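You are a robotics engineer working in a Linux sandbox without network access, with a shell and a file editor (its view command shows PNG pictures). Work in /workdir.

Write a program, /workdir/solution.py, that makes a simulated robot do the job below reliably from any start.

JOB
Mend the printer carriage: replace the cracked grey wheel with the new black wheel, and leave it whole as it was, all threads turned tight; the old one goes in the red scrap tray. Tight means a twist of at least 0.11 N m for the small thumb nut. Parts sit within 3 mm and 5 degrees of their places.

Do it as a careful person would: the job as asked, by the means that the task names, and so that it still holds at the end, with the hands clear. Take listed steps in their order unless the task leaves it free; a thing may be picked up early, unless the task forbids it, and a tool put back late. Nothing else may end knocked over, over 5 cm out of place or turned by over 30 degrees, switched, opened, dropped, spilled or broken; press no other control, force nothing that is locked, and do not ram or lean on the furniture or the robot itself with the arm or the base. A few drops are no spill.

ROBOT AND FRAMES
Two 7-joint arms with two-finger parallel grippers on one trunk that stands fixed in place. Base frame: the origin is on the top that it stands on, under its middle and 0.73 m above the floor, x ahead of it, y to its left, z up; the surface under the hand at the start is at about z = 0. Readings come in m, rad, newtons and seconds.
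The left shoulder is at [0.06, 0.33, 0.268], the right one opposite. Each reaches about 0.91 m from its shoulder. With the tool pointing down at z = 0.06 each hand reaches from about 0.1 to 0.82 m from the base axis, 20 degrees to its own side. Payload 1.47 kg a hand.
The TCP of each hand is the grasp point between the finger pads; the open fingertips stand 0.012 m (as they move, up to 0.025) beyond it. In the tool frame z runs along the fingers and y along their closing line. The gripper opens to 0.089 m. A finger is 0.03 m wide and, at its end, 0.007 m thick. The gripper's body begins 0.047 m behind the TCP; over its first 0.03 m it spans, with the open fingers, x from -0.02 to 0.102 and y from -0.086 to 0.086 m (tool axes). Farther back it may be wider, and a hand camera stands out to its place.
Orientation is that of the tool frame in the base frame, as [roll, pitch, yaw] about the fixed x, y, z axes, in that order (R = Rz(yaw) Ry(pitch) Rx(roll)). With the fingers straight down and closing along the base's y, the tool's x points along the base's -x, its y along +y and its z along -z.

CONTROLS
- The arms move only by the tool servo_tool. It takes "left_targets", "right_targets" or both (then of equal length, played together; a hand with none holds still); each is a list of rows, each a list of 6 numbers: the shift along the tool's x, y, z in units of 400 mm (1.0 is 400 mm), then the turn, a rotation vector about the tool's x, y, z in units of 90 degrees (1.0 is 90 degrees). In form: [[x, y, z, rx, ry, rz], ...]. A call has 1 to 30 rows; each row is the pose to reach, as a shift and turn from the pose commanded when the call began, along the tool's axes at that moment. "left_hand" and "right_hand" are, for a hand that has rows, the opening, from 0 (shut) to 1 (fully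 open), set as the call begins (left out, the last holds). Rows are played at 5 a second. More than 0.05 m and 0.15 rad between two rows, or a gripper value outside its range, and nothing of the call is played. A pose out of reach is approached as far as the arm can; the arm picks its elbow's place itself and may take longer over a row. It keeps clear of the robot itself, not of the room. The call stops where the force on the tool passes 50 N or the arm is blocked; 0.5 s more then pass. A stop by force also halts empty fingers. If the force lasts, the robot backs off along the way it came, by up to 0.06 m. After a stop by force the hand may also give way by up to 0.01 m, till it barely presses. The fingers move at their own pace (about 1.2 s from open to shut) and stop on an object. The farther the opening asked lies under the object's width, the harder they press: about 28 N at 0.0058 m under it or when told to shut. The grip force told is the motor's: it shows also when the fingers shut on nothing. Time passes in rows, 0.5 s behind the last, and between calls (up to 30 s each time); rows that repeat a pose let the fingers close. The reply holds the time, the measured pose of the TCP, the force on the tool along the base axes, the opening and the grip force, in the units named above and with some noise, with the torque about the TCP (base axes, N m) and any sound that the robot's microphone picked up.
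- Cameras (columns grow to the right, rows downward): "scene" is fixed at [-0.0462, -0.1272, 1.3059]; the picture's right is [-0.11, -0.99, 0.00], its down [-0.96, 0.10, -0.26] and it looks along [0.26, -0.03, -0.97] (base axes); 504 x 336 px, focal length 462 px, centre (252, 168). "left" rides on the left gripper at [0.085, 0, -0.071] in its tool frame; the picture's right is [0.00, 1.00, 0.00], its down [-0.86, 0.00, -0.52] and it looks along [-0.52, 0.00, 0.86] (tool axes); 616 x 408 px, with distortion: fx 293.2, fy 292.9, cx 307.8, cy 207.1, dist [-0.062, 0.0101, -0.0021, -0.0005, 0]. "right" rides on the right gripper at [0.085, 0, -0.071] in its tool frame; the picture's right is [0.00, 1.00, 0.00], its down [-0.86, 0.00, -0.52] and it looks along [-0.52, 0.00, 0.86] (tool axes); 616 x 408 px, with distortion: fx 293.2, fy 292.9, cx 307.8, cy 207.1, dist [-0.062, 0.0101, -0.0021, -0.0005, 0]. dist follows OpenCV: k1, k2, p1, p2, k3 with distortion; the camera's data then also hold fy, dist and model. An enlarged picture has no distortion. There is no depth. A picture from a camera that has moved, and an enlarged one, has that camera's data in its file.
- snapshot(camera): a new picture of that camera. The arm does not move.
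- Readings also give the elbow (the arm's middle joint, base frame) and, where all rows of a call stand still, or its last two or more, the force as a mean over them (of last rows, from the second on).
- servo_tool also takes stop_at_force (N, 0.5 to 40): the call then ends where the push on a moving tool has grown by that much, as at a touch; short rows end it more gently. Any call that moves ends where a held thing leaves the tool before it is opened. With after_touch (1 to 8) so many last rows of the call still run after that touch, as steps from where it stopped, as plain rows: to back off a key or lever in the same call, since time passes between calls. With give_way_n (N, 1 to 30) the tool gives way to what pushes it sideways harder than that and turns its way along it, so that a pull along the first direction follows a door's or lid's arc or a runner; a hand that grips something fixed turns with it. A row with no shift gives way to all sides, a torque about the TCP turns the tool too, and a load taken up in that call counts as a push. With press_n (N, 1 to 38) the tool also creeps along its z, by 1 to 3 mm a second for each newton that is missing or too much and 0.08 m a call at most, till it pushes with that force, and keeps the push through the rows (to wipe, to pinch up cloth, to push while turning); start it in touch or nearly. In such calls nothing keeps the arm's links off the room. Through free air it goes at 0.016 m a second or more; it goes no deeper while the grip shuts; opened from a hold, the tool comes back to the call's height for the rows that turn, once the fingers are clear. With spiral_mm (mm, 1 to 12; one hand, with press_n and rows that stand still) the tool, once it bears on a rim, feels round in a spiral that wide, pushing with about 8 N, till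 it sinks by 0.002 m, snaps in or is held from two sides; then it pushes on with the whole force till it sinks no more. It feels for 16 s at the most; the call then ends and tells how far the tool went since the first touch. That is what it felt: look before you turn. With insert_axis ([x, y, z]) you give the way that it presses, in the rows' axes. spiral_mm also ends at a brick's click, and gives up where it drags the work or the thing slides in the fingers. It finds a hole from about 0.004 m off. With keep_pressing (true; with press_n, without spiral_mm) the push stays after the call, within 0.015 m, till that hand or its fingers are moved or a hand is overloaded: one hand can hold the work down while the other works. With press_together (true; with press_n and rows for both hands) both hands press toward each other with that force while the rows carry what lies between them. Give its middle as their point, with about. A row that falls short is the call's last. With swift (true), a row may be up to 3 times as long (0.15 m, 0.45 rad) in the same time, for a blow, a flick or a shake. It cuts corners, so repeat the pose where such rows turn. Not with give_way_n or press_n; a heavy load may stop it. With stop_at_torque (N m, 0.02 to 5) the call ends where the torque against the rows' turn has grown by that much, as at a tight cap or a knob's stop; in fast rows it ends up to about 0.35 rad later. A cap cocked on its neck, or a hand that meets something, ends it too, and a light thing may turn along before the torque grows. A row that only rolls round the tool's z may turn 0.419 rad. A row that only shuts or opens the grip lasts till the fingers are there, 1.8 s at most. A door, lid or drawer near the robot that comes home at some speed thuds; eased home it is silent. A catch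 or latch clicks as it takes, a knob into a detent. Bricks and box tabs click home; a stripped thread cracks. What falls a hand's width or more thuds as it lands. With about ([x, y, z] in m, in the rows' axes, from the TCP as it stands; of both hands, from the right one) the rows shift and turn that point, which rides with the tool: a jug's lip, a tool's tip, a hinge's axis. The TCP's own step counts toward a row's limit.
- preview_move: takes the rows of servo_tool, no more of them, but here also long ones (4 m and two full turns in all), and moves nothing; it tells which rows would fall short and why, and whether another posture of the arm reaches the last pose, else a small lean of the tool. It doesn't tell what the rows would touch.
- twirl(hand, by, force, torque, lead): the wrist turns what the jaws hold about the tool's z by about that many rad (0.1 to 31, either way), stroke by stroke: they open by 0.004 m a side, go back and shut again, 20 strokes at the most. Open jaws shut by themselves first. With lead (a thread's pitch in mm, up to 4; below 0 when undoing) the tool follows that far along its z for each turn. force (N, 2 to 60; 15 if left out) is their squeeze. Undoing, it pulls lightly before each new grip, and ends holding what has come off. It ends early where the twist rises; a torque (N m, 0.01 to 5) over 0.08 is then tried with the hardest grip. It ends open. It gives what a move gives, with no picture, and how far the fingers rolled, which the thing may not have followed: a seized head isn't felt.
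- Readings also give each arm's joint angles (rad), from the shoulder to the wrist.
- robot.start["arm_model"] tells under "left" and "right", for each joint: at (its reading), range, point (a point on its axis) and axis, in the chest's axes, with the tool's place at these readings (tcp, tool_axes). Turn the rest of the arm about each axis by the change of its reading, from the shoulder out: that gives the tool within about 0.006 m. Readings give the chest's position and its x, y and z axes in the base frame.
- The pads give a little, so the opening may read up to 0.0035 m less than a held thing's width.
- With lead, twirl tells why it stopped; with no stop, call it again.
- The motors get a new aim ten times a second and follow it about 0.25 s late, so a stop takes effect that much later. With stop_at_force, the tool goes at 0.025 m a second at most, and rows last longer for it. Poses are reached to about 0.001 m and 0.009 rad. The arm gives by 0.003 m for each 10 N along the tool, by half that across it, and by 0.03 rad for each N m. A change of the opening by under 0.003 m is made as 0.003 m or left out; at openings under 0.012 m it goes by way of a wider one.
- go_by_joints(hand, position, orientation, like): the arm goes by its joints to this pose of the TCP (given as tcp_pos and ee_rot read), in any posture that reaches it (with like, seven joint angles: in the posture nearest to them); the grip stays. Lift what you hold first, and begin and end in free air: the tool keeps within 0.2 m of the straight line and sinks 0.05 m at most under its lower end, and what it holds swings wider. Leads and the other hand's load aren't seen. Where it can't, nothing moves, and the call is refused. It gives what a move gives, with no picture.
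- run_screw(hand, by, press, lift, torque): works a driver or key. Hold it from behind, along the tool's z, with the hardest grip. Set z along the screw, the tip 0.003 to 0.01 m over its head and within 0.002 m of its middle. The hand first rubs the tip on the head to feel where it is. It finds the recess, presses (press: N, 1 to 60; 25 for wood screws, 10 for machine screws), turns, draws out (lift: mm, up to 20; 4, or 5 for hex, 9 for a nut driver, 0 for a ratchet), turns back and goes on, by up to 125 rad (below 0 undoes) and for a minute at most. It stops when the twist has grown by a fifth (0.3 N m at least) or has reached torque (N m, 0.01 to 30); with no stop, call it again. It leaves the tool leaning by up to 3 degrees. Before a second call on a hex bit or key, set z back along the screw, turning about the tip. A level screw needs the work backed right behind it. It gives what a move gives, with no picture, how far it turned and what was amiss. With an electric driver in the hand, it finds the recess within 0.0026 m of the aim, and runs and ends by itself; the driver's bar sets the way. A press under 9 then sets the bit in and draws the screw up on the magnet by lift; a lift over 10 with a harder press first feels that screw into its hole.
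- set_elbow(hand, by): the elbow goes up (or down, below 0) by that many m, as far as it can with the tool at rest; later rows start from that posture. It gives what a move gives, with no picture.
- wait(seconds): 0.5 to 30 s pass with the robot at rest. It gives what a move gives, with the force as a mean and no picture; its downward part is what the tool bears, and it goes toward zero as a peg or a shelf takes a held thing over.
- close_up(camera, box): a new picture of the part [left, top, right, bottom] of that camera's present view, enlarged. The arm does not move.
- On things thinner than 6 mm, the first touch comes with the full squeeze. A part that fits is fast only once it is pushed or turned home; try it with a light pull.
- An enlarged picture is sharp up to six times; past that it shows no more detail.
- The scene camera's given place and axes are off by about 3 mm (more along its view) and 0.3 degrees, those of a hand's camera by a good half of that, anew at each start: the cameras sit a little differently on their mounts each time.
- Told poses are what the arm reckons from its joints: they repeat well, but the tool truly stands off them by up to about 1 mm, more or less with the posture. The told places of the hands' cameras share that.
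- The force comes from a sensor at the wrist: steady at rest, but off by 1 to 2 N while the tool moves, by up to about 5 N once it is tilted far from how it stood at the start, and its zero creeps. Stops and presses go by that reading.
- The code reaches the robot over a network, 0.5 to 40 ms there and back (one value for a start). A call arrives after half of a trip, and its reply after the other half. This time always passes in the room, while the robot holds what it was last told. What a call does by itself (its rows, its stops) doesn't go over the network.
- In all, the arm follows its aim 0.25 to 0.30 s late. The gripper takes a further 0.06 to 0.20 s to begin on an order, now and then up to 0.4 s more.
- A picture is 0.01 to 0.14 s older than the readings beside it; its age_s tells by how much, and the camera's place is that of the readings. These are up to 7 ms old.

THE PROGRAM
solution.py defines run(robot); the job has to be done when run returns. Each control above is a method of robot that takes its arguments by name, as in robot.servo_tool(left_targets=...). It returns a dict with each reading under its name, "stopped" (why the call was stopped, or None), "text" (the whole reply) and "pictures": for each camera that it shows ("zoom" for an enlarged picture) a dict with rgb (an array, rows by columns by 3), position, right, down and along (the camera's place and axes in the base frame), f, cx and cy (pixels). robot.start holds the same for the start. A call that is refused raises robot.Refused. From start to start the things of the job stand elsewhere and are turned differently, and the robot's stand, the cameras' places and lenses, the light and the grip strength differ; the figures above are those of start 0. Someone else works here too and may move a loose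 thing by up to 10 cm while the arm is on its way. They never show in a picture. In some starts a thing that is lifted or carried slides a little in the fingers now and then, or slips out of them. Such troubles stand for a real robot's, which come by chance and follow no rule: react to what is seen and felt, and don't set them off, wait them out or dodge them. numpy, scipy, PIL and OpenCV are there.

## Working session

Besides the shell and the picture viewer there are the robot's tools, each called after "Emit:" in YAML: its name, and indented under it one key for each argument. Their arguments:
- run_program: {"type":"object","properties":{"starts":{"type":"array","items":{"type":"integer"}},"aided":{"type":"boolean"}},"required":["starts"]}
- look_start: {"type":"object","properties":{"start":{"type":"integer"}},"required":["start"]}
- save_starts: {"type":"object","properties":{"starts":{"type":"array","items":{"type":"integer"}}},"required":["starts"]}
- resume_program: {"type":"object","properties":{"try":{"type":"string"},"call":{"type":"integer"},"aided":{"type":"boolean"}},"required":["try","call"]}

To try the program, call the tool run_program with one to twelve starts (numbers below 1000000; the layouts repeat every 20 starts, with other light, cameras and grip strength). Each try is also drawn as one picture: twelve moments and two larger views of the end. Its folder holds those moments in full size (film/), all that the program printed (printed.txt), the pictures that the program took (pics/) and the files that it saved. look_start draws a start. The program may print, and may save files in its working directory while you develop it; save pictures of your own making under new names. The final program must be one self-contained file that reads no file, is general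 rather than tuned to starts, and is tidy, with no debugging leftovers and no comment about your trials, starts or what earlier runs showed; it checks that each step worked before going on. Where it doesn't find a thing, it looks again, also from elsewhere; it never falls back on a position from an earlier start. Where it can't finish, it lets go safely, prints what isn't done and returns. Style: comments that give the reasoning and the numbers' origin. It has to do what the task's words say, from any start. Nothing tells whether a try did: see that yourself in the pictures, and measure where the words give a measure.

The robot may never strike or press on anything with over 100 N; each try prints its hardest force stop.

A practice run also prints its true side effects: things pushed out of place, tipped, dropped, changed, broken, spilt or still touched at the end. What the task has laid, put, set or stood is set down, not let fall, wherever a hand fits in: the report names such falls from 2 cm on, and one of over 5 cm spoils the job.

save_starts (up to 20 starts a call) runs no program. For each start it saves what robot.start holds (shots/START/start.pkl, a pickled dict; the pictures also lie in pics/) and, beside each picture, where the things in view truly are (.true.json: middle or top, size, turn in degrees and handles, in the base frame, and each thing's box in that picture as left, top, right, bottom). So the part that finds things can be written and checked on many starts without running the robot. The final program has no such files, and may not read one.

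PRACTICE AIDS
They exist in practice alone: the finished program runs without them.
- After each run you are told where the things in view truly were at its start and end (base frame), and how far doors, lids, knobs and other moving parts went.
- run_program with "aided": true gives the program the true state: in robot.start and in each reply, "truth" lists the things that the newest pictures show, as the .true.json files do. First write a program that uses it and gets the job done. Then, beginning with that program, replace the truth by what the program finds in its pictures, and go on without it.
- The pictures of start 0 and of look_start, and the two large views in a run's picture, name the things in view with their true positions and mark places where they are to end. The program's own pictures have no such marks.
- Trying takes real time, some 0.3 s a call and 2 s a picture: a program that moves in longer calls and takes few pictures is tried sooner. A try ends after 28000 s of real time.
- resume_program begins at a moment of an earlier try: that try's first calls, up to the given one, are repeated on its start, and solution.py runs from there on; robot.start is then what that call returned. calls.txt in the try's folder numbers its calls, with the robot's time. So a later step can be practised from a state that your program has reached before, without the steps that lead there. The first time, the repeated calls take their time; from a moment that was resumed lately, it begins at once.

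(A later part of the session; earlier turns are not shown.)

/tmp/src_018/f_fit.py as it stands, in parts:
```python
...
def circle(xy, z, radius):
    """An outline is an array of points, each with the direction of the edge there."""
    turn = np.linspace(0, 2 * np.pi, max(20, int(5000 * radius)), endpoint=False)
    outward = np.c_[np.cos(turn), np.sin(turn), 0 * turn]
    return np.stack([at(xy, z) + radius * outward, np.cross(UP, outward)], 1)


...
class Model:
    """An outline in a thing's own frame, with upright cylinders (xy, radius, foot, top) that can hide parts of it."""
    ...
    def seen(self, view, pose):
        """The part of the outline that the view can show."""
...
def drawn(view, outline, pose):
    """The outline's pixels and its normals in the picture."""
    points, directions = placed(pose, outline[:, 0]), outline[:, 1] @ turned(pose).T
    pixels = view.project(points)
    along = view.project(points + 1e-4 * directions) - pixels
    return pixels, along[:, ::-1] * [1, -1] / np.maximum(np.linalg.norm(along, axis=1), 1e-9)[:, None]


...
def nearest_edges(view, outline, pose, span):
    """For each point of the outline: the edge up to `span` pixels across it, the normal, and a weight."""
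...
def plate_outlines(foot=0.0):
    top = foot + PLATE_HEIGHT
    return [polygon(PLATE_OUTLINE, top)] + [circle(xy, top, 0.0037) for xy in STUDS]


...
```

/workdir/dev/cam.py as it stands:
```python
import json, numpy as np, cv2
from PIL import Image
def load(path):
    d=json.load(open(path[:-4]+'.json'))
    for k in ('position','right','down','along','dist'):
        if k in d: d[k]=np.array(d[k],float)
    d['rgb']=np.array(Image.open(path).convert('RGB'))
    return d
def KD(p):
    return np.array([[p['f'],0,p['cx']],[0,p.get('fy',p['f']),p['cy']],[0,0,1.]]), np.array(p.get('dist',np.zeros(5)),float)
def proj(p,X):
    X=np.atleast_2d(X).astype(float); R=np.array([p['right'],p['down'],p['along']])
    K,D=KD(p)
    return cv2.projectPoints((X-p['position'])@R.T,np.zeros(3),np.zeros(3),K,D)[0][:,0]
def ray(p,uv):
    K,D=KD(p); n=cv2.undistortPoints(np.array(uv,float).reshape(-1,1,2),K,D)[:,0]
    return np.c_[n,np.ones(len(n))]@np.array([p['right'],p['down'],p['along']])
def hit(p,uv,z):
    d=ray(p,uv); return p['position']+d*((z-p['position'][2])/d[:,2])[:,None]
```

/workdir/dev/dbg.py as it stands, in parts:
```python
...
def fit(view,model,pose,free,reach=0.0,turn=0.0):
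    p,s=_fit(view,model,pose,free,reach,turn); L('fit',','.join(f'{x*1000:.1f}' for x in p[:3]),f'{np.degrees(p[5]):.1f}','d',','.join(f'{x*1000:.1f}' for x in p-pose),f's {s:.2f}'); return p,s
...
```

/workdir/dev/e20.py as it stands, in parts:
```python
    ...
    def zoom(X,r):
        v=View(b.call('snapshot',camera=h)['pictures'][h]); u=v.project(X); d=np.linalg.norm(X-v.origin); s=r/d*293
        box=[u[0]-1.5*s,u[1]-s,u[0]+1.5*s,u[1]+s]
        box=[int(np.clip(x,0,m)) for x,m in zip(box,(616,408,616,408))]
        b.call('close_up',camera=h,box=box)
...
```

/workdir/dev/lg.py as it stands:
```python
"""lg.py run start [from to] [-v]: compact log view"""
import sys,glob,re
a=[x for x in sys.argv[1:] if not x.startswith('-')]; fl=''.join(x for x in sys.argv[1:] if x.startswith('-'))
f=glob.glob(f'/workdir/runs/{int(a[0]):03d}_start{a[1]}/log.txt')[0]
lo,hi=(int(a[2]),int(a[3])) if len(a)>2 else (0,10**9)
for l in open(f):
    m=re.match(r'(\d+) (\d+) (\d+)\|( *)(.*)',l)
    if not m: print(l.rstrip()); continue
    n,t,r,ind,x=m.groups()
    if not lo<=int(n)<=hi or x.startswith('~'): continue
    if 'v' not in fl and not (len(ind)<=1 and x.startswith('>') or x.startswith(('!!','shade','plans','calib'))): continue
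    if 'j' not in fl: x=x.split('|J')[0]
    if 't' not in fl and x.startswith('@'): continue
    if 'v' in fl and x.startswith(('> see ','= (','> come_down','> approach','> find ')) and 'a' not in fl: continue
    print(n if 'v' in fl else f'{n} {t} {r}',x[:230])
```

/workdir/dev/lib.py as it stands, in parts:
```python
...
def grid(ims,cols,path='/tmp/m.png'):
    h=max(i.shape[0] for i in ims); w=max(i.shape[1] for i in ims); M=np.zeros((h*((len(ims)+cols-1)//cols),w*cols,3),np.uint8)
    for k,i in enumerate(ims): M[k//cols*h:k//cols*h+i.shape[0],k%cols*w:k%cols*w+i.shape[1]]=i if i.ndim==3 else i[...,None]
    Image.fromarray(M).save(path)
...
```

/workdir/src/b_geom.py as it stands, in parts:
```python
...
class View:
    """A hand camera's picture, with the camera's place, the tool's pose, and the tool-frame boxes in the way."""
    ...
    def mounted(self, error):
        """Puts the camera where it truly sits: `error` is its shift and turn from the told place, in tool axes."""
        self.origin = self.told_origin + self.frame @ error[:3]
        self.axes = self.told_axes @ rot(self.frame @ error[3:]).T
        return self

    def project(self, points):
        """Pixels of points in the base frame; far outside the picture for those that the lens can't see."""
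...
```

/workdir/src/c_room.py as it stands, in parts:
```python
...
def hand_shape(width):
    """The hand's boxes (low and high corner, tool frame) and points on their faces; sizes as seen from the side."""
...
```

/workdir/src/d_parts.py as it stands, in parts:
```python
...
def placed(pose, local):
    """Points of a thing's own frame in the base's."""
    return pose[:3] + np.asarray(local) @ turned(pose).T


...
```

```bash
cd /workdir; cat src/f_fit.py; cat dev/dbg.py; cat dev/build.sh dev/ck.sh; cat runs/020_start30/printed.txt | cut -c1-200 | tail -12
```

```text
# ----------------------------------------------------------------------------
# Close looks: outlines of the parts fitted to the edges in an enlarged picture
# ----------------------------------------------------------------------------

FAINT_EDGE = 3.0  # grey levels a pixel; the grain makes about 1


def circle(xy, z, radius):
    """An outline is an array of points, each with the direction of the edge there."""
    turn = np.linspace(0, 2 * np.pi, max(20, int(5000 * radius)), endpoint=False)
    outward = np.c_[np.cos(turn), np.sin(turn), 0 * turn]
    return np.stack([at(xy, z) + radius * outward, np.cross(UP, outward)], 1)


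def polygon(corners, z):
    edges = []
    for a, b in zip(corners, np.roll(corners, -1, 0)):
        length = np.linalg.norm(b - a)
        edges += [(at(a + (b - a) * k / length, z), at((b - a) / length, 0))
                  for k in np.arange(0.002, length - 0.0015, 0.0015)]
    return np.array(edges)


class Model:
    """An outline in a thing's own frame, with upright cylinders (xy, radius, foot, top) that can hide parts of it."""

    def __init__(self, outlines, cylinders=()):
        self.outline, self.cylinders = np.concatenate(outlines), cylinders
        low, high = self.outline[:, 0].min(0), self.outline[:, 0].max(0)
        self.middle = (low + high) / 2

    def seen(self, view, pose):
        """The part of the outline that the view can show."""
        points = self.outline[:, 0]
        to_eye = (view.origin - pose[:3]) @ turned(pose) - points
        free = np.ones(len(points), bool)
        for xy, radius, foot, top in self.cylinders:
            for z in np.linspace(foot, top, 4):
                share = (z - points[:, 2]) / to_eye[:, 2]
                passing = points[:, :2] + to_eye[:, :2] * share[:, None]
                free &= (z < points[:, 2] + 0.003) | (np.linalg.norm(passing - xy, axis=1) > radius + 0.0005)
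        points = placed(pose, points)
        free &= view.inside(view.project(points), 4)
        # The hand's fingers and what they hold: does the line of sight cross one of their boxes?
        local, eye = (points - view.position) @ view.frame, (view.origin - view.position) @ view.frame
        sight = np.where(np.abs(eye - local) < 1e-9, 1e-9, eye - local)
        for low, high in view.hiders:
            entry, leave = np.sort([(low - local) / sight, (high - local) / sight], axis=0)
            free &= np.maximum(entry.max(1), 0.02) > leave.min(1)
        return self.outline[free]


def drawn(view, outline, pose):
    """The outline's pixels and its normals in the picture."""
    points, directions = placed(pose, outline[:, 0]), outline[:, 1] @ turned(pose).T
    pixels = view.project(points)
    along = view.project(points + 1e-4 * directions) - pixels
    return pixels, along[:, ::-1] * [1, -1] / np.maximum(np.linalg.norm(along, axis=1), 1e-9)[:, None]


@functools.lru_cache(8)
def gradients(view):
    """Per colour; the square root lifts the edges of the dark parts."""
    lifted = cv2.GaussianBlur(np.sqrt(view.rgb.astype(np.float32) * 255 + 800), (0, 0), 1.3)
    return cv2.Sobel(lifted, -1, 1, 0, scale=0.125), cv2.Sobel(lifted, -1, 0, 1, scale=0.125)


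def edge_strength(view, pixels, normals):
    """How much more the colour changes across the outline than along it. Pixels: tries by points by 2."""
    gx, gy = (cv2.remap(g, pixels.astype(np.float32), None, cv2.INTER_LINEAR) for g in gradients(view))
    nx, ny = normals[:, :1], normals[:, 1:]
    return np.sqrt(np.maximum(((gx * nx + gy * ny) ** 2 - (gx * ny - gy * nx) ** 2).sum(-1), 0))


def search(view, model, pose, reach, turn):
    """The best of all poses up to `reach` away and `turn` round, in steps of three pixels."""
    outline = model.seen(view, pose)
    if len(outline) < 10:
        return pose
    outline = outline[::max(1, len(outline) // 130)]
    middle = placed(pose, model.middle)
    step = 3 * np.linalg.norm(middle - view.origin) / view.focal[0]
    ticks = np.arange(-np.ceil(reach / step), np.ceil(reach / step) + 1) * step
    shifts = np.array([(x, y, 0.0) for x in ticks for y in ticks])[:30000]
    best = (-1.0, pose)
    for yaw in np.linspace(-turn, turn, 2 * int(np.ceil(turn * 0.02 / step)) + 1):
        trial = pose + [0, 0, 0, 0, 0, yaw]
        trial[:3] = middle - turned(trial) @ model.middle
        points = placed(trial, outline[:, 0])
        strength = edge_strength(view, view.project(points + shifts[:, None]), drawn(view, outline, trial)[1])
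        scores = (strength / (strength + FAINT_EDGE)).mean(1)
        if scores.max() > best[0]:
            best = (scores.max(), trial + np.r_[shifts[np.argmax(scores)], 0, 0, 0])
    return best[1]


def nearest_edges(view, outline, pose, span):
    """For each point of the outline: the edge up to `span` pixels across it, the normal, and a weight."""
    pixels, normals = drawn(view, outline, pose)
    offsets = np.arange(-span, span + 0.1, 0.5)
    strength = edge_strength(view, pixels + offsets[:, None, None] * normals, normals)
    peak = (strength[1:-1] >= strength[:-2]) & (strength[1:-1] > strength[2:])
    rating = peak * strength[1:-1] / (strength[1:-1] + FAINT_EDGE) * np.exp(-(offsets[1:-1, None] / span) ** 2)
    k, i = np.argmax(rating, 0) + 1, np.arange(len(pixels))
    before, top, after = strength[k - 1, i], strength[k, i], strength[k + 1, i]
    offset = offsets[k] + 0.25 * np.clip((after - before) / np.maximum(2 * top - before - after, 1e-6), -1, 1)
    return pixels + offset[:, None] * normals, normals, (rating.max(0) > 0) * ramp(top, 0.5 * FAINT_EDGE, 2 * FAINT_EDGE)


def misfit(view, outline, pose, edges):
    """Pixels between outline and edges. Those beyond a pixel or so count ever less: they belong to something else."""
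    found, normals, weights = edges
    off = ((view.project(placed(pose, outline[:, 0])) - found) * normals).sum(1)
    return np.sqrt(weights) * np.sign(off) * np.sqrt(np.log1p(off ** 2))


def fit(view, model, pose, free, reach=0.0, turn=0.0):
    """The pose that fits the picture, and the share of the outline that then lies on edges.

    `free` says how far each of the six numbers may be expected to stray; 0 keeps it.
    """
    pose = search(view, model, pose, reach, turn) if reach else np.array(pose, float)
    guess, loose = pose.copy(), np.flatnonzero(free)
    spread = np.eye(6)[loose] * free
    for span in (7, 4, 3):
        outline = model.seen(view, pose)
        if len(outline) < 10:
            return pose, 0.0
        edges = nearest_edges(view, outline, pose, span)
        # Neighbouring points err together, so ten of them count as one reading good to a pixel.
        steps = least_squares(lambda x: np.r_[0.3 * misfit(view, outline, guess + x @ spread, edges), x],
                              (pose - guess)[loose] / np.array(free)[loose], max_nfev=20).x
        pose = guess + steps @ spread
    found, _, weights = nearest_edges(view, outline, pose, 3)
    close = np.linalg.norm(found - drawn(view, outline, pose)[0], axis=1) < 1.6
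    return pose, float((close & (weights > 0.3)).sum() / max(len(outline), 0.4 * len(model.outline)))


def calibrate(views, model, poses):
    """The camera's error on its mount, from one thing seen at several rolls of the wrist; and that thing's pose.

    A thing that stands still seems to go round with the wrist by just that error.
    """
    outlines = [model.seen(view, pose) for view, pose in zip(views, poses)]
    edges = [nearest_edges(view, outline, pose, 3) for view, outline, pose in zip(views, outlines, poses)]
    guess = upright_pose(np.mean(poses, axis=0), 0.0, poses[0][5])
    # The mounts are good to 0.002 m and 0.2 degrees, and the table is at z = 0 within the arm's 0.001 m.
    spread = np.r_[[0.002] * 3, [0.0035] * 3, 0.01, 0.01, 0.001, 0.004, 0.004, 0.1]

    def residuals(x):
        error, pose = (x * spread)[:6], guess + (x * spread)[6:]
        return np.concatenate([x] + [0.3 * misfit(v.mounted(error), o, pose, e) for v, o, e in zip(views, outlines, edges)])

    def offsets(x):
        error, pose = (x * spread)[:6], guess + (x * spread)[6:]
        return np.concatenate([x] + [0.1 * e[2] * ((drawn(v.mounted(error), o, pose)[0] - e[0]) * e[1]).sum(1)
                                     for v, o, e in zip(views, outlines, edges)])

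    steps = least_squares(residuals, least_squares(offsets, np.zeros(12)).x).x * spread
    return steps[:6], guess + steps[6:]


def nut_outlines(xy=(0, 0), foot=0.0):
    """The top's rim, just inside the knurl, and the bore's chamfer."""
    return [circle(xy, foot + NUT_HEIGHT, radius) for radius in (0.0107, 0.00365)]


def wheel_outlines(xy=(0, 0), foot=0.0):
    """The bearing's two bright rings, and the edge of the tyre's flat side."""
    return [circle(xy, foot + WHEEL_HEIGHT, radius) for radius in (0.00355, 0.00465, 0.00675, 0.00755, 0.0098)]


def plate_outlines(foot=0.0):
    top = foot + PLATE_HEIGHT
    return [polygon(PLATE_OUTLINE, top)] + [circle(xy, top, 0.0037) for xy in STUDS]


def carriage_model(wheels, plate, nuts):
    """The carriage with the wheels (three flags), the plate and the nuts (three heights or None) that are on it."""
    corners = DECK_MIDDLE + (DECK_HALF - 0.0004) * np.array([[-1, -1], [1, -1], [1, 1], [-1, 1]])
    outlines, cylinders = [polygon(corners, DECK_Z + 0.002)], []
    for xy, wheel, nut in zip(STUDS, wheels, nuts):
        cylinders.append((xy, STUD_RADIUS, WHEEL_SEAT, STUD_TOP))
        if wheel:
            cylinders.append((xy, WHEEL_RADIUS, WHEEL_SEAT, WHEEL_SEAT + WHEEL_HEIGHT))
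        if nut is None:
            outlines.append(circle(xy, STUD_TOP, 0.0015))
        else:
            outlines += nut_outlines(xy, nut)
            cylinders.append((xy, NUT_RADIUS, nut, nut + NUT_HEIGHT))
        if not plate:
            outlines += wheel_outlines(xy, WHEEL_SEAT) if wheel else [circle(xy, WHEEL_SEAT, 0.006)]
    if plate:
        outlines += plate_outlines(PLATE_SEAT)
        spine = [(0, y) for y in np.linspace(0, 0.043, 6)] + [(x, 0.043) for x in np.linspace(-0.028, 0.028, 8)]
        cylinders += [(np.array(xy), 0.01, PLATE_SEAT, PLATE_SEAT + PLATE_HEIGHT) for xy in spine]
    return Model(outlines, cylinders)


def brightness(view, points):
    pixels = view.project(points).astype(np.float32)[None]
    return cv2.remap(view.rgb.mean(-1).astype(np.float32), pixels, None, cv2.INTER_LINEAR)[0]


def tyre_shade(view, pose):
    """A wheel's bevel against its bright ring. Glare lights up a black tyre's flat side, but never all its bevel."""
    bevel = brightness(view, pose[:3] + circle((0, 0), WHEEL_HEIGHT - 0.001, 0.011)[:, 0])
    ring = brightness(view, pose[:3] + circle((0, 0), WHEEL_HEIGHT, 0.00715)[:, 0])
    return float(np.percentile(bevel, 40) / max(np.median(ring), 1.0))

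# ======== development wrapper ========
import time as _time, traceback as _tb
_log=open('log.txt','w',buffering=1); _t0=_time.time(); _S={'clock':0,'n':0,'depth':0,'truth':None}
np.set_printoptions(suppress=True,linewidth=200,precision=4)
def L(*a): print(f"{_S['n']} {_S['clock']:.0f} {_time.time()-_t0:.0f}|"+' '*_S['depth'],*a,file=_log)
def _f(x):
    if isinstance(x,(Thing,Arm)): return x.name
    if isinstance(x,np.ndarray): return str(x.round(4)) if x.ndim==1 else f'<yaw {np.degrees(yaw_of(x)):.0f} z {x[:,2].round(2)}>' if x.shape==(3,3) else '<arr>'
    if isinstance(x,(float,np.floating)): return f'{x:.4f}'
    if isinstance(x,tuple): return '('+', '.join(map(_f,x))+')'
    if isinstance(x,list): return f'<{len(x)}>'
    if isinstance(x,(int,str,bool,np.bool_)) or x is None: return str(x)[:20]
    return '.'
def _trace(cls,name,m='>'):
    f=getattr(cls,name)
    def g(self,*a,**k):
        L(m,name,getattr(self,'name',''),*map(_f,a)); _S['depth']+=1
        try:
            r=f(self,*a,**k)
            if r is not None and not isinstance(r,View): L('=' if m=='>' else '~',_f(r))
            return r
        except Stuck as e:
            if not hasattr(e,'told'): L('!!',e); e.told=1
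            raise
        finally: _S['depth']-=1
    setattr(cls,name,g)
for n in 'find_all survey try_places find see see_on_stud see_in_hand approach come_down calibrate grab pick_up fetch set_down park shift go_home turn_over make_room hold let_go loosen tighten run_nut unscrew screw_down draw_off lift_off take_off pick_out_old in_tray scrap thread_on put_on'.split():
    if hasattr(Job,n): _trace(Job,n)
for n in 'travel jump'.split(): _trace(Arm,n,'~')
_call=Arm.call
def call(self,control,**k):
    t=_time.time(); _S['n']+=1; r=_call(self,control,**k); _S['clock']=r.get('clock',_S['clock']); h=self.name
    if control in('snapshot','close_up'):
        tr=[(x['name'].split()[-1][:2] if 'grey' not in x['name'] else 'GW')+' '+','.join(str(round(v*1000)) for v in x.get('centre',x.get('top')))+f"/{x.get('yaw',0):.0f}"+(f"/t{x['tilt']}" if x.get('tilt') else '') for x in r.get('truth',[]) if any(w in x['name'] for w in('head','nut','wheel','back plate','tray'))]
        L('@',control[:4],h[0],' '.join(tr))
    else:
        ex=[l for l in r['text'].split('\n') if not l.startswith(('left_','right_','chest','clock')) and 'joints allow' not in l]
        o={a:(round(b,3) if isinstance(b,float) else b) for a,b in k.items() if 'targets' not in a and a not in('position','orientation','like','hand')}
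        if h+'_targets' in k: o['n']=len(k[h+'_targets'])
        c=lambda v,m=1,d=1:','.join(f'{x*m:.{d}f}' for x in v)
        L('#',control[:2],h[0],' '.join(f'{a.split("_")[-1]}={b}' for a,b in o.items()),'P',c(r[h+'_tcp_pos'],1000),f'{np.degrees(yaw_of(self.frame)):.0f}','F',c(r.get(h+'_mean force',r[h+'_wrist_force'])),'T',r[h+'_torque'][2],'w',r[h+'_width'],' '.join(ex)[:300],'|J',c(r[h+'_joint angles'],1,2))
    return r
Arm.call=call
_fit=fit
def fit(view,model,pose,free,reach=0.0,turn=0.0):
    p,s=_fit(view,model,pose,free,reach,turn); L('fit',','.join(f'{x*1000:.1f}' for x in p[:3]),f'{np.degrees(p[5]):.1f}','d',','.join(f'{x*1000:.1f}' for x in p-pose),f's {s:.2f}'); return p,s
_cal=calibrate
def calibrate(v,m,p):
    e,q=_cal(v,m,p); L('calib',(e*1000).round(2),q.round(4)); return e,q
_ts=tyre_shade
def tyre_shade(v,p):
    s=_ts(v,p); L('shade',round(s,2)); return s
_plans=Job.plans
def plans(self,pose):
    P=_plans(self,pose); L('plans',pose.round(3),[(p.worker.name[0],p.side,int(np.degrees(p.slope)+.5),round(float(p.gap)*1000)) for p in P[:8]]); return P
Job.plans=plans
_att=Job.attempt
import pickle as _pk
def _save(j):
    T=j.things; ix=lambda x,l:None if x is None else l.index(x)
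    st={k:v for k,v in j.arm.robot.start.items() if k not in('pictures','truth')}; st['pictures']=getattr(j,'_pics',None) or {h:dict(j.arm.robot.start['pictures'][h],rgb=None) for h in('left','right')}
    _pk.dump(dict(start=getattr(j,'_start',st),things=[{k:v for k,v in t.__dict__.items() if k in('pose','foot','last_seen','stud','lying')} for t in T],
      arms=[dict(mount_error=a.mount_error,table_z=a.table_z,calibrated=a.calibrated,aim=a.aim,grasp=a.grasp,load=ix(a.load,T)) for a in j.arms],
      H=j.room.heights,bare=j.bare,boards=[b.__dict__ for b in j.boards],surveys=j.surveys,arm=ix(j.arm,j.arms),worker=ix(j.worker,j.arms),home=j.home,
      loose=[ix(n,T) for n in j.loose],tight=[ix(n,T) for n in j.tight],step=_S.get('step',0),n=_S['n']),open(f"ck{_S['n']}.pkl",'wb'))
def _restore(robot,S):
    st=dict(S['start']); st['pictures']={h:dict(p,rgb=np.zeros((408,616,3),np.uint8)) for h,p in st['pictures'].items()}
    j=Job(SimpleNamespace(start=st)); j._start=S['start']; T=j.things
    for t,d in zip(T,S['things']): t.__dict__.update(d)
    for a,d in zip(j.arms,S['arms']): a.__dict__.update(d); a.robot=robot; a.load=None if d['load'] is None else T[d['load']]
    j.arm.readings.update(robot.start); j.bare,j.surveys,j.home=S['bare'],S['surveys'],S['home']; j.boards=[]
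    for d in S['boards']: x=Board.__new__(Board); x.__dict__.update(d); j.boards.append(x)
    j.set_room(S['H']); j.arm=j.arms[S['arm']]; j.worker=None if S['worker'] is None else j.arms[S['worker']]
    j.loose,j.tight=[T[i] for i in S['loose']],[T[i] for i in S['tight']]; _S['n'],_S['step']=S['n'],S['step']
    return j
def attempt(self,step,tries=TRIES):
    _save(self); r=_att(self,step,tries); _S['step']=_S.get('step',0)+1; return r
Job.attempt=attempt
_steps=Job.steps
Job.steps=lambda self:STEPS(_steps(self))
_run=run
def run(robot):
    try:
        if 'CK' in globals():
            import base64,zlib; S=_pk.loads(zlib.decompress(base64.b64decode(CK))); j=_restore(robot,S)
            if 'experiment' in globals(): experiment(j)
            else:
                try:
                    for _,step in j.steps()[S['step']:]: j.attempt(step)
                except Stuck as e: print('Not done',e)
                j.clear_away()
        else: _run(robot)
    except Exception: L(_tb.format_exc()); print(_tb.format_exc()[-500:])
    print(f"calls {_S['n']} clock {_S['clock']} real {_time.time()-_t0:.0f}")
#!/bin/bash
# build.sh [final | TRIES 'STEPS lambda' extra.py]
cd /workdir; cat src/*.py > solution.py
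if [ "$1" != final ]; then
 printf '\nTRIES=%s\nSTEPS=%s\n' "${1:-6}" "${2:-lambda s:s}" >> solution.py; cat dev/dbg.py >> solution.py
 [ -n "$3" ] && cat "$3" >> solution.py
fi
python -c "import ast;ast.parse(open('/workdir/solution.py').read())" && wc -l solution.py
#!/bin/bash
# ck.sh runs/xxx/ckN.pkl : appends the checkpoint to solution.py
python -c "import base64,zlib,sys;print('CK=%r'%base64.b64encode(zlib.compress(open('$1','rb').read())).decode())" >> /workdir/solution.py
Mishap: the left hand can't get at the carriage.
Mishap: the left hand can't get at the carriage.
Mishap: the left hand can't get at the carriage.
Mishap: the left hand can't get at the carriage.
Not done: break the nuts loose; take off the thumb nut 1; take off the thumb nut 2; take off the thumb nut 3; take off the back plate; tell the cracked wheel from the others; scrap the cracked wheel; 
calls 92 clock 122.1 real 156
```

```bash
cd /workdir; python dev/lg.py 020 30 40 70 | cut -c1-200 | head -50; ls runs/020_start24/pics | sed -n '1,200p' | tr '\n' ' ' | cut -c1-1500; grep -n "see_in_hand" -A6 runs/020_start24/log.txt | grep -E "see_in_hand|fit" | cut -c1-150 | head -40
```

```text
48 51 67 > loosen 
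51 56 72 plans [ 0.203 -0.241  0.     0.     0.     3.301] []
51 56 76 plans [ 0.253 -0.241  0.     0.     0.     3.301] []
51 56 78 plans [ 0.253 -0.291  0.     0.     0.     3.301] []
51 56 79 plans [ 0.264 -0.242  0.     0.     0.     2.801] []
51 56 81 plans [ 0.243 -0.245  0.     0.     0.     3.801] []
51 56 82 plans [ 0.303 -0.241  0.     0.     0.     3.301] []
51 56 85 plans [ 0.264 -0.292  0.     0.     0.     2.801] []
51 56 86 plans [ 0.243 -0.295  0.     0.     0.     3.801] []
51 56 88 plans [ 0.303 -0.191  0.     0.     0.     3.301] []
51 56 89 plans [ 0.303 -0.291  0.     0.     0.     3.301] [('r', 1, 42, 8), ('r', 1, 42, 8)]
53 71 98 !! the left hand can't get at the carriage
53 71 98 > let_go 
53 71 98 > loosen 
53 71 99 !! the left hand can't get at the carriage
53 71 99 > let_go 
53 71 99 > survey 
000_left.json 000_left.png 000_right.json 000_right.png 000_scene.json 000_scene.png 007_left.json 007_left.png 009_left.json 009_left.png 011_left.json 011_left.png 013_left.json 013_left.png 015_left.json 015_left.png 018_left.json 018_left.png 020_left.json 020_left.png 022_left.json 022_left.png 025_right.json 025_right.png 028_right.json 028_right.png 030_right.json 030_right.png 032_right.json 032_right.png 034_right.json 034_right.png 036_right.json 036_right.png 038_right.json 038_right.png 041_right.json 041_right.png 046_zoom.json 046_zoom.png 047_right.json 047_right.png 050_right.json 050_right.png 051_right.json 051_right.png 054_zoom.json 054_zoom.png 055_right.json 055_right.png 059_zoom.json 059_zoom.png 067_zoom.json 067_zoom.png 072_zoom.json 072_zoom.png 076_zoom.json 076_zoom.png 078_zoom.json 078_zoom.png 081_zoom.json 081_zoom.png 086_zoom.json 086_zoom.png 089_zoom.json 089_zoom.png 090_zoom.json 090_zoom.png 095_zoom.json 095_zoom.png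 111_zoom.json 111_zoom.png 122_zoom.json 122_zoom.png 128_zoom.json 128_zoom.png 141_zoom.json 141_zoom.png 155_zoom.json 155_zoom.png 182_zoom.json 182_zoom.png 218_zoom.json 218_zoom.png 226_zoom.json 226_zoom.png 261_zoom.json 261_zoom.png 265_left.json 265_left.png 267_left.json 267_left.png 269_left.json 269_left.png 272_zoom.json 272_zoom.png 275_zoom.json 275_zoom.png 309_zoom.json 309_zoom.png 317_zoom.json 317_zoom.png 320_left.json 320_left.png 322_left.json 322_left.png 324_left.json 324_left.png 327_zoom.json 
345:183 311 926|    > see_in_hand 
347-184 311 926|     fit 340.0,-259.9,34.5 -105.3 d 0.2,0.4,0.1,-2.4,9.3,0.0 s 1.00
494:266 502 1401|    > see_in_hand 
496-267 502 1401|     fit 321.3,-161.0,35.6 -14.9 d 0.6,-1.1,0.4,-5.8,2.7,0.0 s 0.97
565:300 553 1470|    > see_in_hand 
567-301 553 1470|     fit 211.7,-18.1,35.4 29.6 d 0.6,0.8,0.1,-9.8,-9.0,-5.6 s 0.53
568-301 553 1470|     fit 211.1,-17.7,32.2 29.4 d -0.1,1.3,0.0,-2.1,-5.5,-9.1 s 0.42
569-301 553 1470|     fit 209.0,-14.5,29.4 29.4 d -2.1,4.5,0.1,-1.5,-4.2,-8.7 s 0.57
570-301 553 1470|     fit 210.4,-15.5,37.7 30.1 d -0.9,3.7,0.0,-7.9,-0.3,4.5 s 0.39
571-301 553 1470|     fit 212.7,-20.0,34.9 29.9 d 1.4,-0.7,0.3,2.0,-1.1,1.0 s 0.38
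598:307 572 1498|    > see_in_hand 
600-308 572 1498|     fit 210.9,-19.3,35.6 29.7 d -0.4,-0.1,0.3,1.9,-4.9,-3.4 s 0.54
601-308 572 1498|     fit 209.4,-17.0,32.4 30.1 d -1.9,2.2,0.1,22.1,12.7,4.3 s 0.48
602-308 572 1498|     fit 208.4,-15.6,29.4 30.4 d -2.9,3.6,0.1,1.0,3.6,8.8 s 0.29
603-308 572 1498|     fit 212.9,-23.0,37.6 30.0 d 1.5,-3.5,-0.1,0.1,-5.4,2.2 s 0.39
604-308 572 1498|     fit 211.6,-21.0,34.8 30.2 d 0.2,-1.5,0.0,14.9,3.9,5.7 s 0.30
677:334 610 1537|   > see_in_hand 
679-335 610 1538|    fit 405.1,-100.6,44.2 42.4 d 0.6,0.0,0.6,5.1,3.7,0.0 s 0.93
735:358 641 1565|   > see_in_hand 
737-359 641 1565|    fit 286.7,-265.8,100.9 -14.6 d 0.8,-0.3,0.8,7.5,1.1,0.0 s 0.91
864:412 714 1632|   > see_in_hand 
866-413 714 1633|    fit 285.5,-265.8,100.7 27.4 d 0.5,0.5,0.2,6.4,1.4,-8.7 s 0.63
867-413 714 1633|    fit 284.2,-263.9,97.6 27.3 d -0.8,2.3,0.1,6.4,2.2,-9.3 s 0.38
868-413 714 1633|    fit 284.0,-261.8,94.6 28.0 d -1.0,4.5,0.1,1.6,0.8,2.3 s 0.26
869-413 714 1633|    fit 287.5,-269.8,102.5 27.6 d 2.4,-3.3,-0.4,-17.8,-11.4,-3.8 s 0.38
870-413 714 1633|    fit 286.5,-267.9,100.0 27.9 d 1.4,-1.4,0.1,-2.0,-2.2,0.4 s 0.39
```

```bash
cd /workdir; ls runs/020_start24/pics | grep zoom.png | tail -22 | tr '\n' ' '; grep -n "def hview" -A12 dev/lib.py; sed -n 45,85p src/b_geom.py; python - <<'E'
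import cv2,numpy as np,glob
fs=['runs/020_start24/pics/309_zoom.png','runs/020_start24/pics/317_zoom.png']
cv2.imwrite('/tmp/a.png',np.hstack([cv2.imread(f) for f in fs]))
E
```

```text
327_zoom.png 330_zoom.png 345_zoom.png 353_zoom.png 360_zoom.png 361_zoom.png 363_zoom.png 381_zoom.png 388_zoom.png 392_zoom.png 401_zoom.png 406_zoom.png 417_zoom.png 419_zoom.png 422_zoom.png 434_zoom.png 445_zoom.png 448_zoom.png 457_zoom.png 462_zoom.png 474_zoom.png 476_zoom.png 13:def hview(f,opening=0.089):
14-    p=load(f); A=np.array([p['right'],p['down'],p['along']])
15-    if 'zoom' in f:
16-        g=sorted(x for x in glob.glob(os.path.dirname(f)+'/*.png') if x<f and 'zoom' not in x)[-1]; q=load(g); A=np.array([q['right'],q['down'],q['along']])
17-    c,s=np.cos(np.radians(31.3)),np.sin(np.radians(31.3))
18-    F=A.T@np.array([[0,1,0],[-c,0,-s],[-s,0,c]]); U,_,V=np.linalg.svd(F); F=U@V
19-    return View(p,p['position']-F@[0.085,0,-0.071],F,hand_shape(opening)[0][:6])
20-def sweeps(k): return [[hview(f) for f in pics(k,'*_'+h)[:6]] for h in ('left','right')]
        self.position, self.frame, self.hiders = position, frame, hiders
        self.origin = self.told_origin = np.array(picture["position"], float)
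        self.axes = self.told_axes = np.array([picture["right"], picture["down"], picture["along"]], float)
        self.focal = np.array([picture["f"], picture.get("fy", picture["f"])], float)
        self.centre = np.array([picture["cx"], picture["cy"]], float)
        self.dist = np.array(picture.get("dist", np.zeros(5)), float)

    def mounted(self, error):
        """Puts the camera where it truly sits: `error` is its shift and turn from the told place, in tool axes."""
        self.origin = self.told_origin + self.frame @ error[:3]
        self.axes = self.told_axes @ rot(self.frame @ error[3:]).T
        return self

    def project(self, points):
        """Pixels of points in the base frame; far outside the picture for those that the lens can't see."""
        local = (np.asarray(points, float) - self.origin) @ self.axes.T
        depth = np.maximum(local[..., 2], 1e-4)
        x, y = local[..., 0] / depth, local[..., 1] / depth
        k1, k2, p1, p2, k3 = self.dist
        r2 = np.minimum(x * x + y * y, 3.0)  # the lens model holds only inside the picture
        gain = 1 + r2 * (k1 + r2 * (k2 + r2 * k3))
        u = x * gain + 2 * p1 * x * y + p2 * (r2 + 2 * x * x)
        v = y * gain + p1 * (r2 + 2 * y * y) + 2 * p2 * x * y
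        pixels = np.stack([u, v], -1) * self.focal + self.centre
        return np.where((r2 < 3.0)[..., None], pixels, -1e4)

    def rays(self, pixels):
        matrix = np.array([[self.focal[0], 0, self.centre[0]], [0, self.focal[1], self.centre[1]], [0, 0, 1.0]])
        flat = cv2.undistortPoints(np.array(pixels, float).reshape(-1, 1, 2), matrix, self.dist)[:, 0]
        rays = np.c_[flat, np.ones(len(flat))] @ self.axes
        return rays / np.linalg.norm(rays, axis=1)[:, None]

    def inside(self, pixels, margin=1):
        return ((pixels[..., 0] >= margin) & (pixels[..., 0] <= self.width - 1 - margin)
                & (pixels[..., 1] >= margin) & (pixels[..., 1] <= self.height - 1 - margin))


class Kinematics:
    """One arm, from robot.start["arm_model"]."""

    def __init__(self, start, name):
```

View /tmp/a.png

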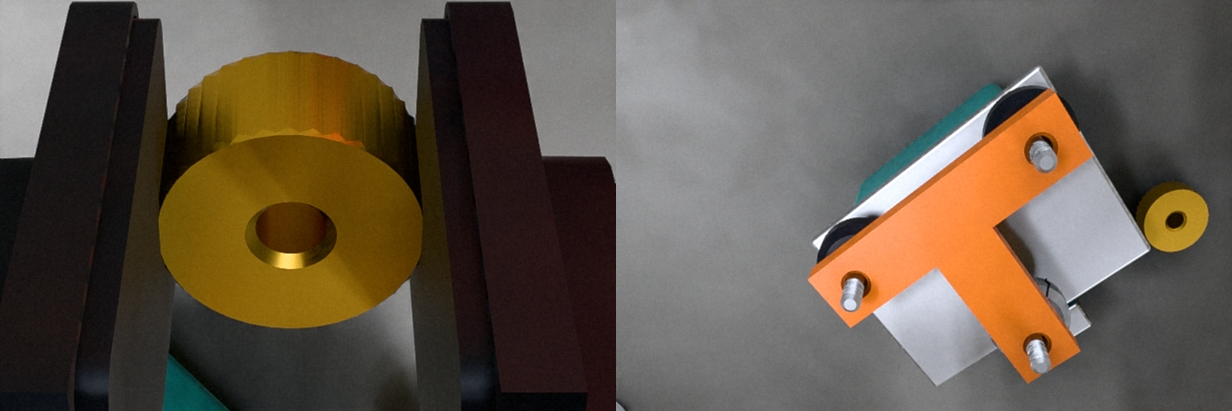

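```bash
cd /workdir; python - <<'E'
import cv2,numpy as np,glob
fs=['runs/020_start24/pics/345_zoom.png','runs/020_start24/pics/353_zoom.png']
cv2.imwrite('/tmp/a.png',np.hstack([cv2.imread(f) for f in fs]))
E
grep -n "see_in_hand" -A3 runs/020_start34/log.txt | grep -E "fit" | cut -c1-150 | head -20
```

```text
349-189 323 1003|     fit 279.6,-62.1,35.2 -164.9 d -0.2,-1.8,0.1,-12.9,4.3,0.0 s 0.96
417-229 420 1229|     fit 259.6,-201.7,35.0 -135.1 d -0.1,-1.6,0.0,2.9,-1.6,0.0 s 0.96
486-270 515 1481|     fit 200.3,-21.5,34.3 -89.9 d 0.1,-1.3,-0.3,2.2,-7.5,0.0 s 1.00
534-293 548 1520|     fit 265.5,23.7,35.5 -44.8 d 0.8,-0.8,0.7,-2.0,1.4,7.5 s 0.88
599-320 584 1559|    fit 369.6,-142.9,42.2 -75.1 d 1.0,-0.1,-1.4,-2.0,-4.0,0.0 s 0.93
657-344 615 1587|    fit 183.8,-134.2,100.9 30.8 d 0.3,-0.0,0.6,-6.2,1.3,0.0 s 0.89
729-376 658 1632|    fit 184.3,-134.2,100.4 -59.1 d 1.2,-1.0,0.2,-1.5,1.2,6.3 s 0.88
866-433 731 1702|    fit 183.6,-134.6,99.9 21.3 d 0.4,-0.7,0.2,-5.2,5.3,0.0 s 0.96
989-495 847 1976|    fit 227.9,-111.7,99.6 -28.9 d -0.0,-1.8,-0.5,0.4,1.6,0.0 s 0.96
1085-542 944 2201|    fit 204.3,-161.9,100.4 -107.0 d 0.5,-0.5,0.0,3.4,4.9,0.0 s 0.96
```

View /tmp/a.png

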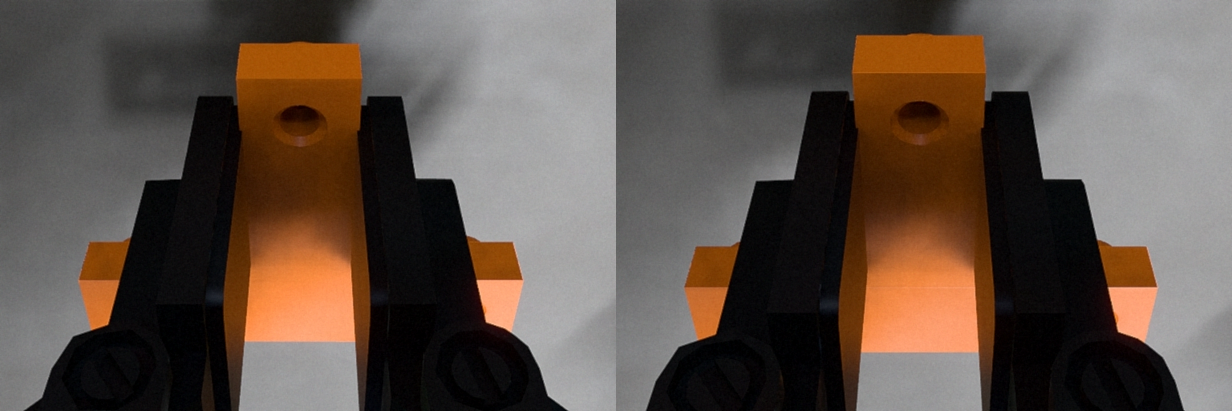

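```bash
cd /workdir; cat dev/lib.py | head -12; sed -n 555,567p runs/020_start24/log.txt | cut -c1-170;  sed -n 594,600p runs/020_start24/log.txt | cut -c1-170; sed -n 860,866p runs/020_start24/log.txt | cut -c1-170; grep -m2 calib\  runs/020_start24/log.txt; sed -n 528,534p runs/020_start34/log.txt | cut -c1-170; cat runs/020_start24/pics/345_zoom.json | head -c 700
```

```text
import sys,glob,os,json,pickle,time; sys.path.insert(0,'/workdir/dev')
from cam import load
from PIL import Image
for f in sorted(glob.glob('/workdir/src/[a-m]_*.py')): exec(compile(open(f).read(),f,'exec'))
RUNS={int(d.split('start')[1]):d for d in glob.glob('/workdir/runs/01[34]_start*')}
def pics(k,pat='*'): return [f for f in sorted(glob.glob(RUNS[k]+f'/pics/{pat}.png')) if not os.path.basename(f).startswith('000')]
def things(k): return json.load(open(f'/workdir/shots/{k}/pics/000_scene.true.json'))['things']
def start(k): return pickle.load(open(f'/workdir/shots/{k}/start.pkl','rb'))
def grid(ims,cols,path='/tmp/m.png'):
    h=max(i.shape[0] for i in ims); w=max(i.shape[1] for i in ims); M=np.zeros((h*((len(ims)+cols-1)//cols),w*cols,3),np.uint8)
    for k,i in enumerate(ims): M[k//cols*h:k//cols*h+i.shape[0],k%cols*w:k%cols*w+i.shape[1]]=i if i.ndim==3 else i[...,None]
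    Image.fromarray(M).save(path)
295 535 1442|    # se l n=3 P 276.9,-252.3,96.0 -63 F -0.8,-0.2,-0.6 T 0.0 w 0.0172  |J 1.41,0.66,-0.25,1.52,0.18,0.99,0.01
296 537 1446|    # se l n=7 P 277.1,-251.7,122.1 -63 F 0.2,0.1,-1.0 T 0.0 w 0.0168  |J 1.41,0.62,-0.25,1.50,0.17,1.04,0.02
297 538 1447|    # se l n=3 P 277.0,-251.8,122.1 -63 F 0.2,0.1,-1.0 T 0.0 w 0.0168  |J 1.41,0.62,-0.25,1.50,0.17,1.04,0.02
298 539 1448|    # se l n=1 P 277.0,-251.9,143.9 -63 F -0.1,0.0,-0.5 T 0.0 w 0.0168  |J 1.40,0.60,-0.25,1.47,0.15,1.09,0.03
298 539 1448|  > park 
298 539 1448|   ~ travel left .
299 549 1466|    # se l n=8 P 202.9,-4.2,144.9 -60 F -0.1,0.2,-0.8 T 0.0 w 0.0168  |J 1.49,-0.25,-0.31,2.54,-0.10,0.84,0.20
300 553 1470|    # se l force=8 n=3 P 203.2,-5.3,63.5 -60 F -0.1,-0.1,-0.7 T 0.0 w 0.0168  |J 1.48,-0.03,-0.31,2.62,-0.02,0.55,0.14
300 553 1470|    ~ True
300 553 1470|   > set_down  [ 0.2112 -0.019   0.0352  0.0027 -0.0007  0.5218] 0.0000
300 553 1470|    > see_in_hand 
301 553 1470|     @ clos l he 279,-257,44/27 wh 293,1,5/81 wh 239,-241,59/27 wh 289,-216,59/28 pl 200,-1,40/30/t3 nu 339,-261,7/111 nu 164,-96,7/-135 nu 320,-160,7/-156 G
301 553 1470|     fit 211.7,-18.1,35.4 29.6 d 0.6,0.8,0.1,-9.8,-9.0,-5.6 s 0.53
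306 568 1494|    # se l n=1 P 205.4,-9.5,144.9 -59 F 0.1,0.3,-0.5 T -0.01 w 0.0168  |J 1.49,-0.23,-0.33,2.53,-0.09,0.83,0.20
307 572 1498|    # se l force=8 n=3 P 205.5,-9.9,69.4 -59 F 0.5,0.0,-0.6 T -0.01 w 0.0168  |J 1.49,-0.03,-0.33,2.60,-0.01,0.57,0.14
307 572 1498|    ~ True
307 572 1498|   > set_down  [ 0.2113 -0.0192  0.0353 -0.0031 -0.0014  0.5211] 0.0000
307 572 1498|    > see_in_hand 
308 572 1498|     @ clos l he 279,-257,44/27 wh 293,1,5/81 wh 239,-241,59/27 wh 289,-216,59/28 pl 202,-5,46/31/t3 nu 339,-261,7/111 nu 164,-96,7/-135 nu 320,-160,7/-156 G
308 572 1498|     fit 210.9,-19.3,35.6 29.7 d -0.4,-0.1,0.3,1.9,-4.9,-3.4 s 0.54
410 713 1631|     # se l n=2 P 276.6,-252.0,128.9 -62 F -0.6,-0.1,0.4 T -0.01 w 0.0168  |J 1.30,0.60,-0.11,1.50,0.07,1.04,0.09
410 713 1631|     ~ True
411 714 1631|    # se l force=8 n=1 P 277.6,-252.2,128.3 -62 F -0.3,0.0,-0.7 T 0.0 w 0.0168  |J 1.29,0.60,-0.11,1.50,0.07,1.04,0.09
412 714 1632|    # se l force=8 n=1 P 277.5,-252.2,128.4 -62 F -0.3,-0.3,-0.6 T 0.0 w 0.0168  |J 1.29,0.60,-0.11,1.50,0.07,1.04,0.09
412 714 1632|   > see_in_hand 
413 714 1633|    @ clos l he 279,-257,44/28 wh 284,-267,59/66 wh 240,-242,59/28 wh 289,-216,59/28 pl 274,-247,106/28 nu 339,-261,7/111 nu 164,-96,7/-135 nu 320,-160,7/-15
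413 714 1633|    fit 285.5,-265.8,100.7 27.4 d 0.5,0.5,0.2,6.4,1.4,-8.7 s 0.63
75 94 107|      calib [ 1.13  1.43 -0.57 -1.79  0.62  0.67] [ 0.2478 -0.3027 -0.0002  0.006  -0.0018  5.9899]
291 544 1515|    # se r n=6 P 277.3,36.5,144.8 45 F 0.1,0.6,-1.2 T 0.0 w 0.0168  |J 0.57,-0.04,0.47,2.33,0.02,0.84,0.24
292 548 1519|    # se r force=8 n=3 P 276.0,35.9,63.3 45 F 0.8,1.0,-0.6 T 0.0 w 0.0168  |J 0.58,0.15,0.45,2.41,-0.13,0.59,0.35
292 548 1519|    ~ True
292 548 1519|   > set_down  [ 0.2646  0.0245  0.0348  0.0021 -0.0021 -0.7897] 0.0000
292 548 1519|    > see_in_hand 
293 548 1520|     @ clos r he 192,-127,44/-60 wh 331,-233,5/70 wh 206,-87,59/-60 wh 234,-135,59/-60 pl 280,40,41/-45 nu 280,-58,7/-24 nu 260,-199,7/35 nu 200,-19,7/67 GW 
293 548 1520|     fit 265.5,23.7,35.5 -44.8 d 0.8,-0.8,0.7,-2.0,1.4,7.5 s 0.88
{"position": [0.2465, -0.079, 0.1347], "right": [-0.8652, -0.5015, -0.0038], "down": [-0.4306, 0.7389, 0.5183], "along": [-0.2572, 0.4499, -0.8552], "f": 785.8, "cx": 309.8, "cy": 17.7, "age_s": 0.039}
```

```bash
cd /workdir; cat > dev/t12.py <<'E'
exec(open('/workdir/dev/off.py').read())
def zview(f,w,err=np.zeros(6)):
    p=load(f); A=np.array([p['right'],p['down'],p['along']])
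    c,s=np.cos(np.radians(31.3)),np.sin(np.radians(31.3))
    F=A.T@np.array([[0,1,0],[-c,0,-s],[-s,0,c]]); U,_,V=np.linalg.svd(F); F=U@V
    return View(p,p['position']-F@[0.085,0,-0.071],F,hand_shape(w)[0][:6]).mounted(err)
def over(v,m,pose):
    im=v.rgb.copy(); o=m.seen(v,pose)
    for q in v.project(placed(pose,m.outline[:,0])): cv2.circle(im,tuple(int(x) for x in q),1,(80,80,255),-1)
    found,_,w=nearest_edges(v,o,pose,3); px=drawn(v,o,pose)[0]; ok=(np.linalg.norm(found-px,axis=1)<1.6)&(w>0.3)
    for q,k in zip(px,ok): cv2.circle(im,tuple(int(x) for x in q),2,(0,255,0) if k else (255,0,0),-1)
    return im
err=np.array([1.13,1.43,-0.57,-1.79,0.62,0.67])/1000
if __name__=='__main__':
    m=Model(plate_outlines()); ims=[]
    v=zview('runs/020_start24/pics/345_zoom.png',0.017,err); g=np.array([0.2112,-0.019,0.0352,0.0027,-0.0007,0.5218])
    p,s=fit(v,m,g,(0.003,0.003,0.001,0.05,0.05,0.02),0.004); print(p,s,v.position); ims.append(over(v,m,p))
    import glob
    f=[x for x in sorted(glob.glob('runs/020_start34/pics/*zoom.png')) if 325<int(os.path.basename(x)[:3])<345]; print(f)
    v=zview(f[0],0.017); g=np.array([0.2646,0.0245,0.0348,0.0021,-0.0021,-0.7897]); print(v.position)
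    p,s=fit(v,m,g,(0.003,0.003,0.001,0.05,0.05,0.02),0.004); print(p,s); ims.append(over(v,m,p))
    grid(ims,2,'/tmp/a.png')
E
python dev/t12.py
```

```text
[ 0.211 -0.018  0.035 -0.009 -0.006  0.53 ] 0.4729729729729729 [ 0.204 -0.005  0.064]
['runs/020_start34/pics/334_zoom.png', 'runs/020_start34/pics/342_zoom.png', 'runs/020_start34/pics/343_zoom.png']
[0.276 0.035 0.062]
[ 0.264  0.024  0.035  0.005  0.001 -0.79 ] 0.8883248730964467
```

View /tmp/a.png

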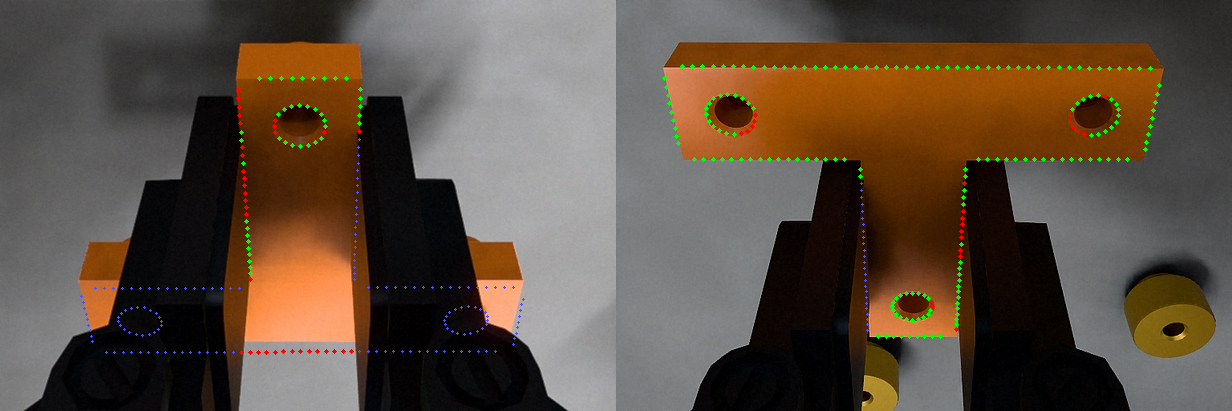

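```bash
cd /workdir; for f in runs/01[5-9]_*/log.txt runs/020_*/log.txt; do n=$(grep -c "slipped" $f); [ $n -gt 0 ] && { echo "== $f"; grep -B2 "slipped" $f | cut -c1-210 | sed 's/|J.*//' ; grep -A14 "slipped" $f | grep -E "@ " | head -3 | cut -c1-230; }; done 2>/dev/null; ls runs | wc -l; ls -d runs/01[5-8]* | tr '\n' ' '
```

```text
== runs/018_start0/log.txt
163 272 679|    # se r n=13 P 380.6,-139.9,144.9 -36 F 0.5,0.3,0.1 T 0.01 w 0.022  
164 273 680|    # se r force=8 n=3 P 380.1,-139.8,124.4 -36 F 0.5,0.1,0.0 T 0.02 w 0.0163 heard: thud stopped in row 1 (right hand): the held thing left the tool; the commanded pose is now the measured one 
164 273 680|    !! the thumb nut 1 slipped out of the fingers
164 273 680|   !! the thumb nut 1 slipped out of the fingers
164 273 680|  !! the thumb nut 1 slipped out of the fingers
170 278 683|      @ clos r he 302,-86,44/-12 wh 97,53,5/-124 wh 281,-49,59/-12 wh 336,-61,59/-12 pl 305,-76,70/-12 nu 444,-245,7/-42 nu 281,-49,84/45 nu 336,-61,84/63 GW 300,-97,59/-12 tr 302,-234,4/37 tr 302,-234,12/37
== runs/020_start24/log.txt
219 395 1141|   ~ travel left .
220 397 1143|    # se l n=3 P 299.9,-160.2,145.8 74 F -0.1,0.4,-0.3 T 0.01 w 0.016 heard: thud stopped in row 3 (left hand): the held thing left the tool; the commanded pose is now the measured one 
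220 397 1143|    !! the thumb nut 2 slipped out of the fingers
--
379 671 1592|     # se l hand=0.124 n=1 P 206.0,-8.8,26.8 -60 F -0.1,-0.1,-0.3 T 0.0 w 0.0168  
380 672 1593|    # se l n=2 P 205.4,-8.5,66.3 -60 F -0.2,0.3,-0.2 T -0.01 w 0.0108 stopped in row 2 (left hand): the held thing left the tool; the commanded pose is now the measured one 
380 672 1593|    !! the back plate slipped out of the fingers
223 399 1145|      @ clos l he 254,-243,44/-10 wh 293,1,5/81 wh 232,-207,59/-10 wh 287,-217,59/-9 pl 257,-233,70/-10 nu 339,-261,7/111 nu 164,-96,7/-135 nu 287,-216,84/48 GW 253,-254,59/-10 tr 405,-102,4/-127 tr 405,-102,12/-127
53
runs/015_start0 runs/015_start2 runs/015_start3 runs/015_start9 runs/016_start2 runs/017_start11 runs/018_start0 runs/018_start10 runs/018_start2 runs/018_start9 
```

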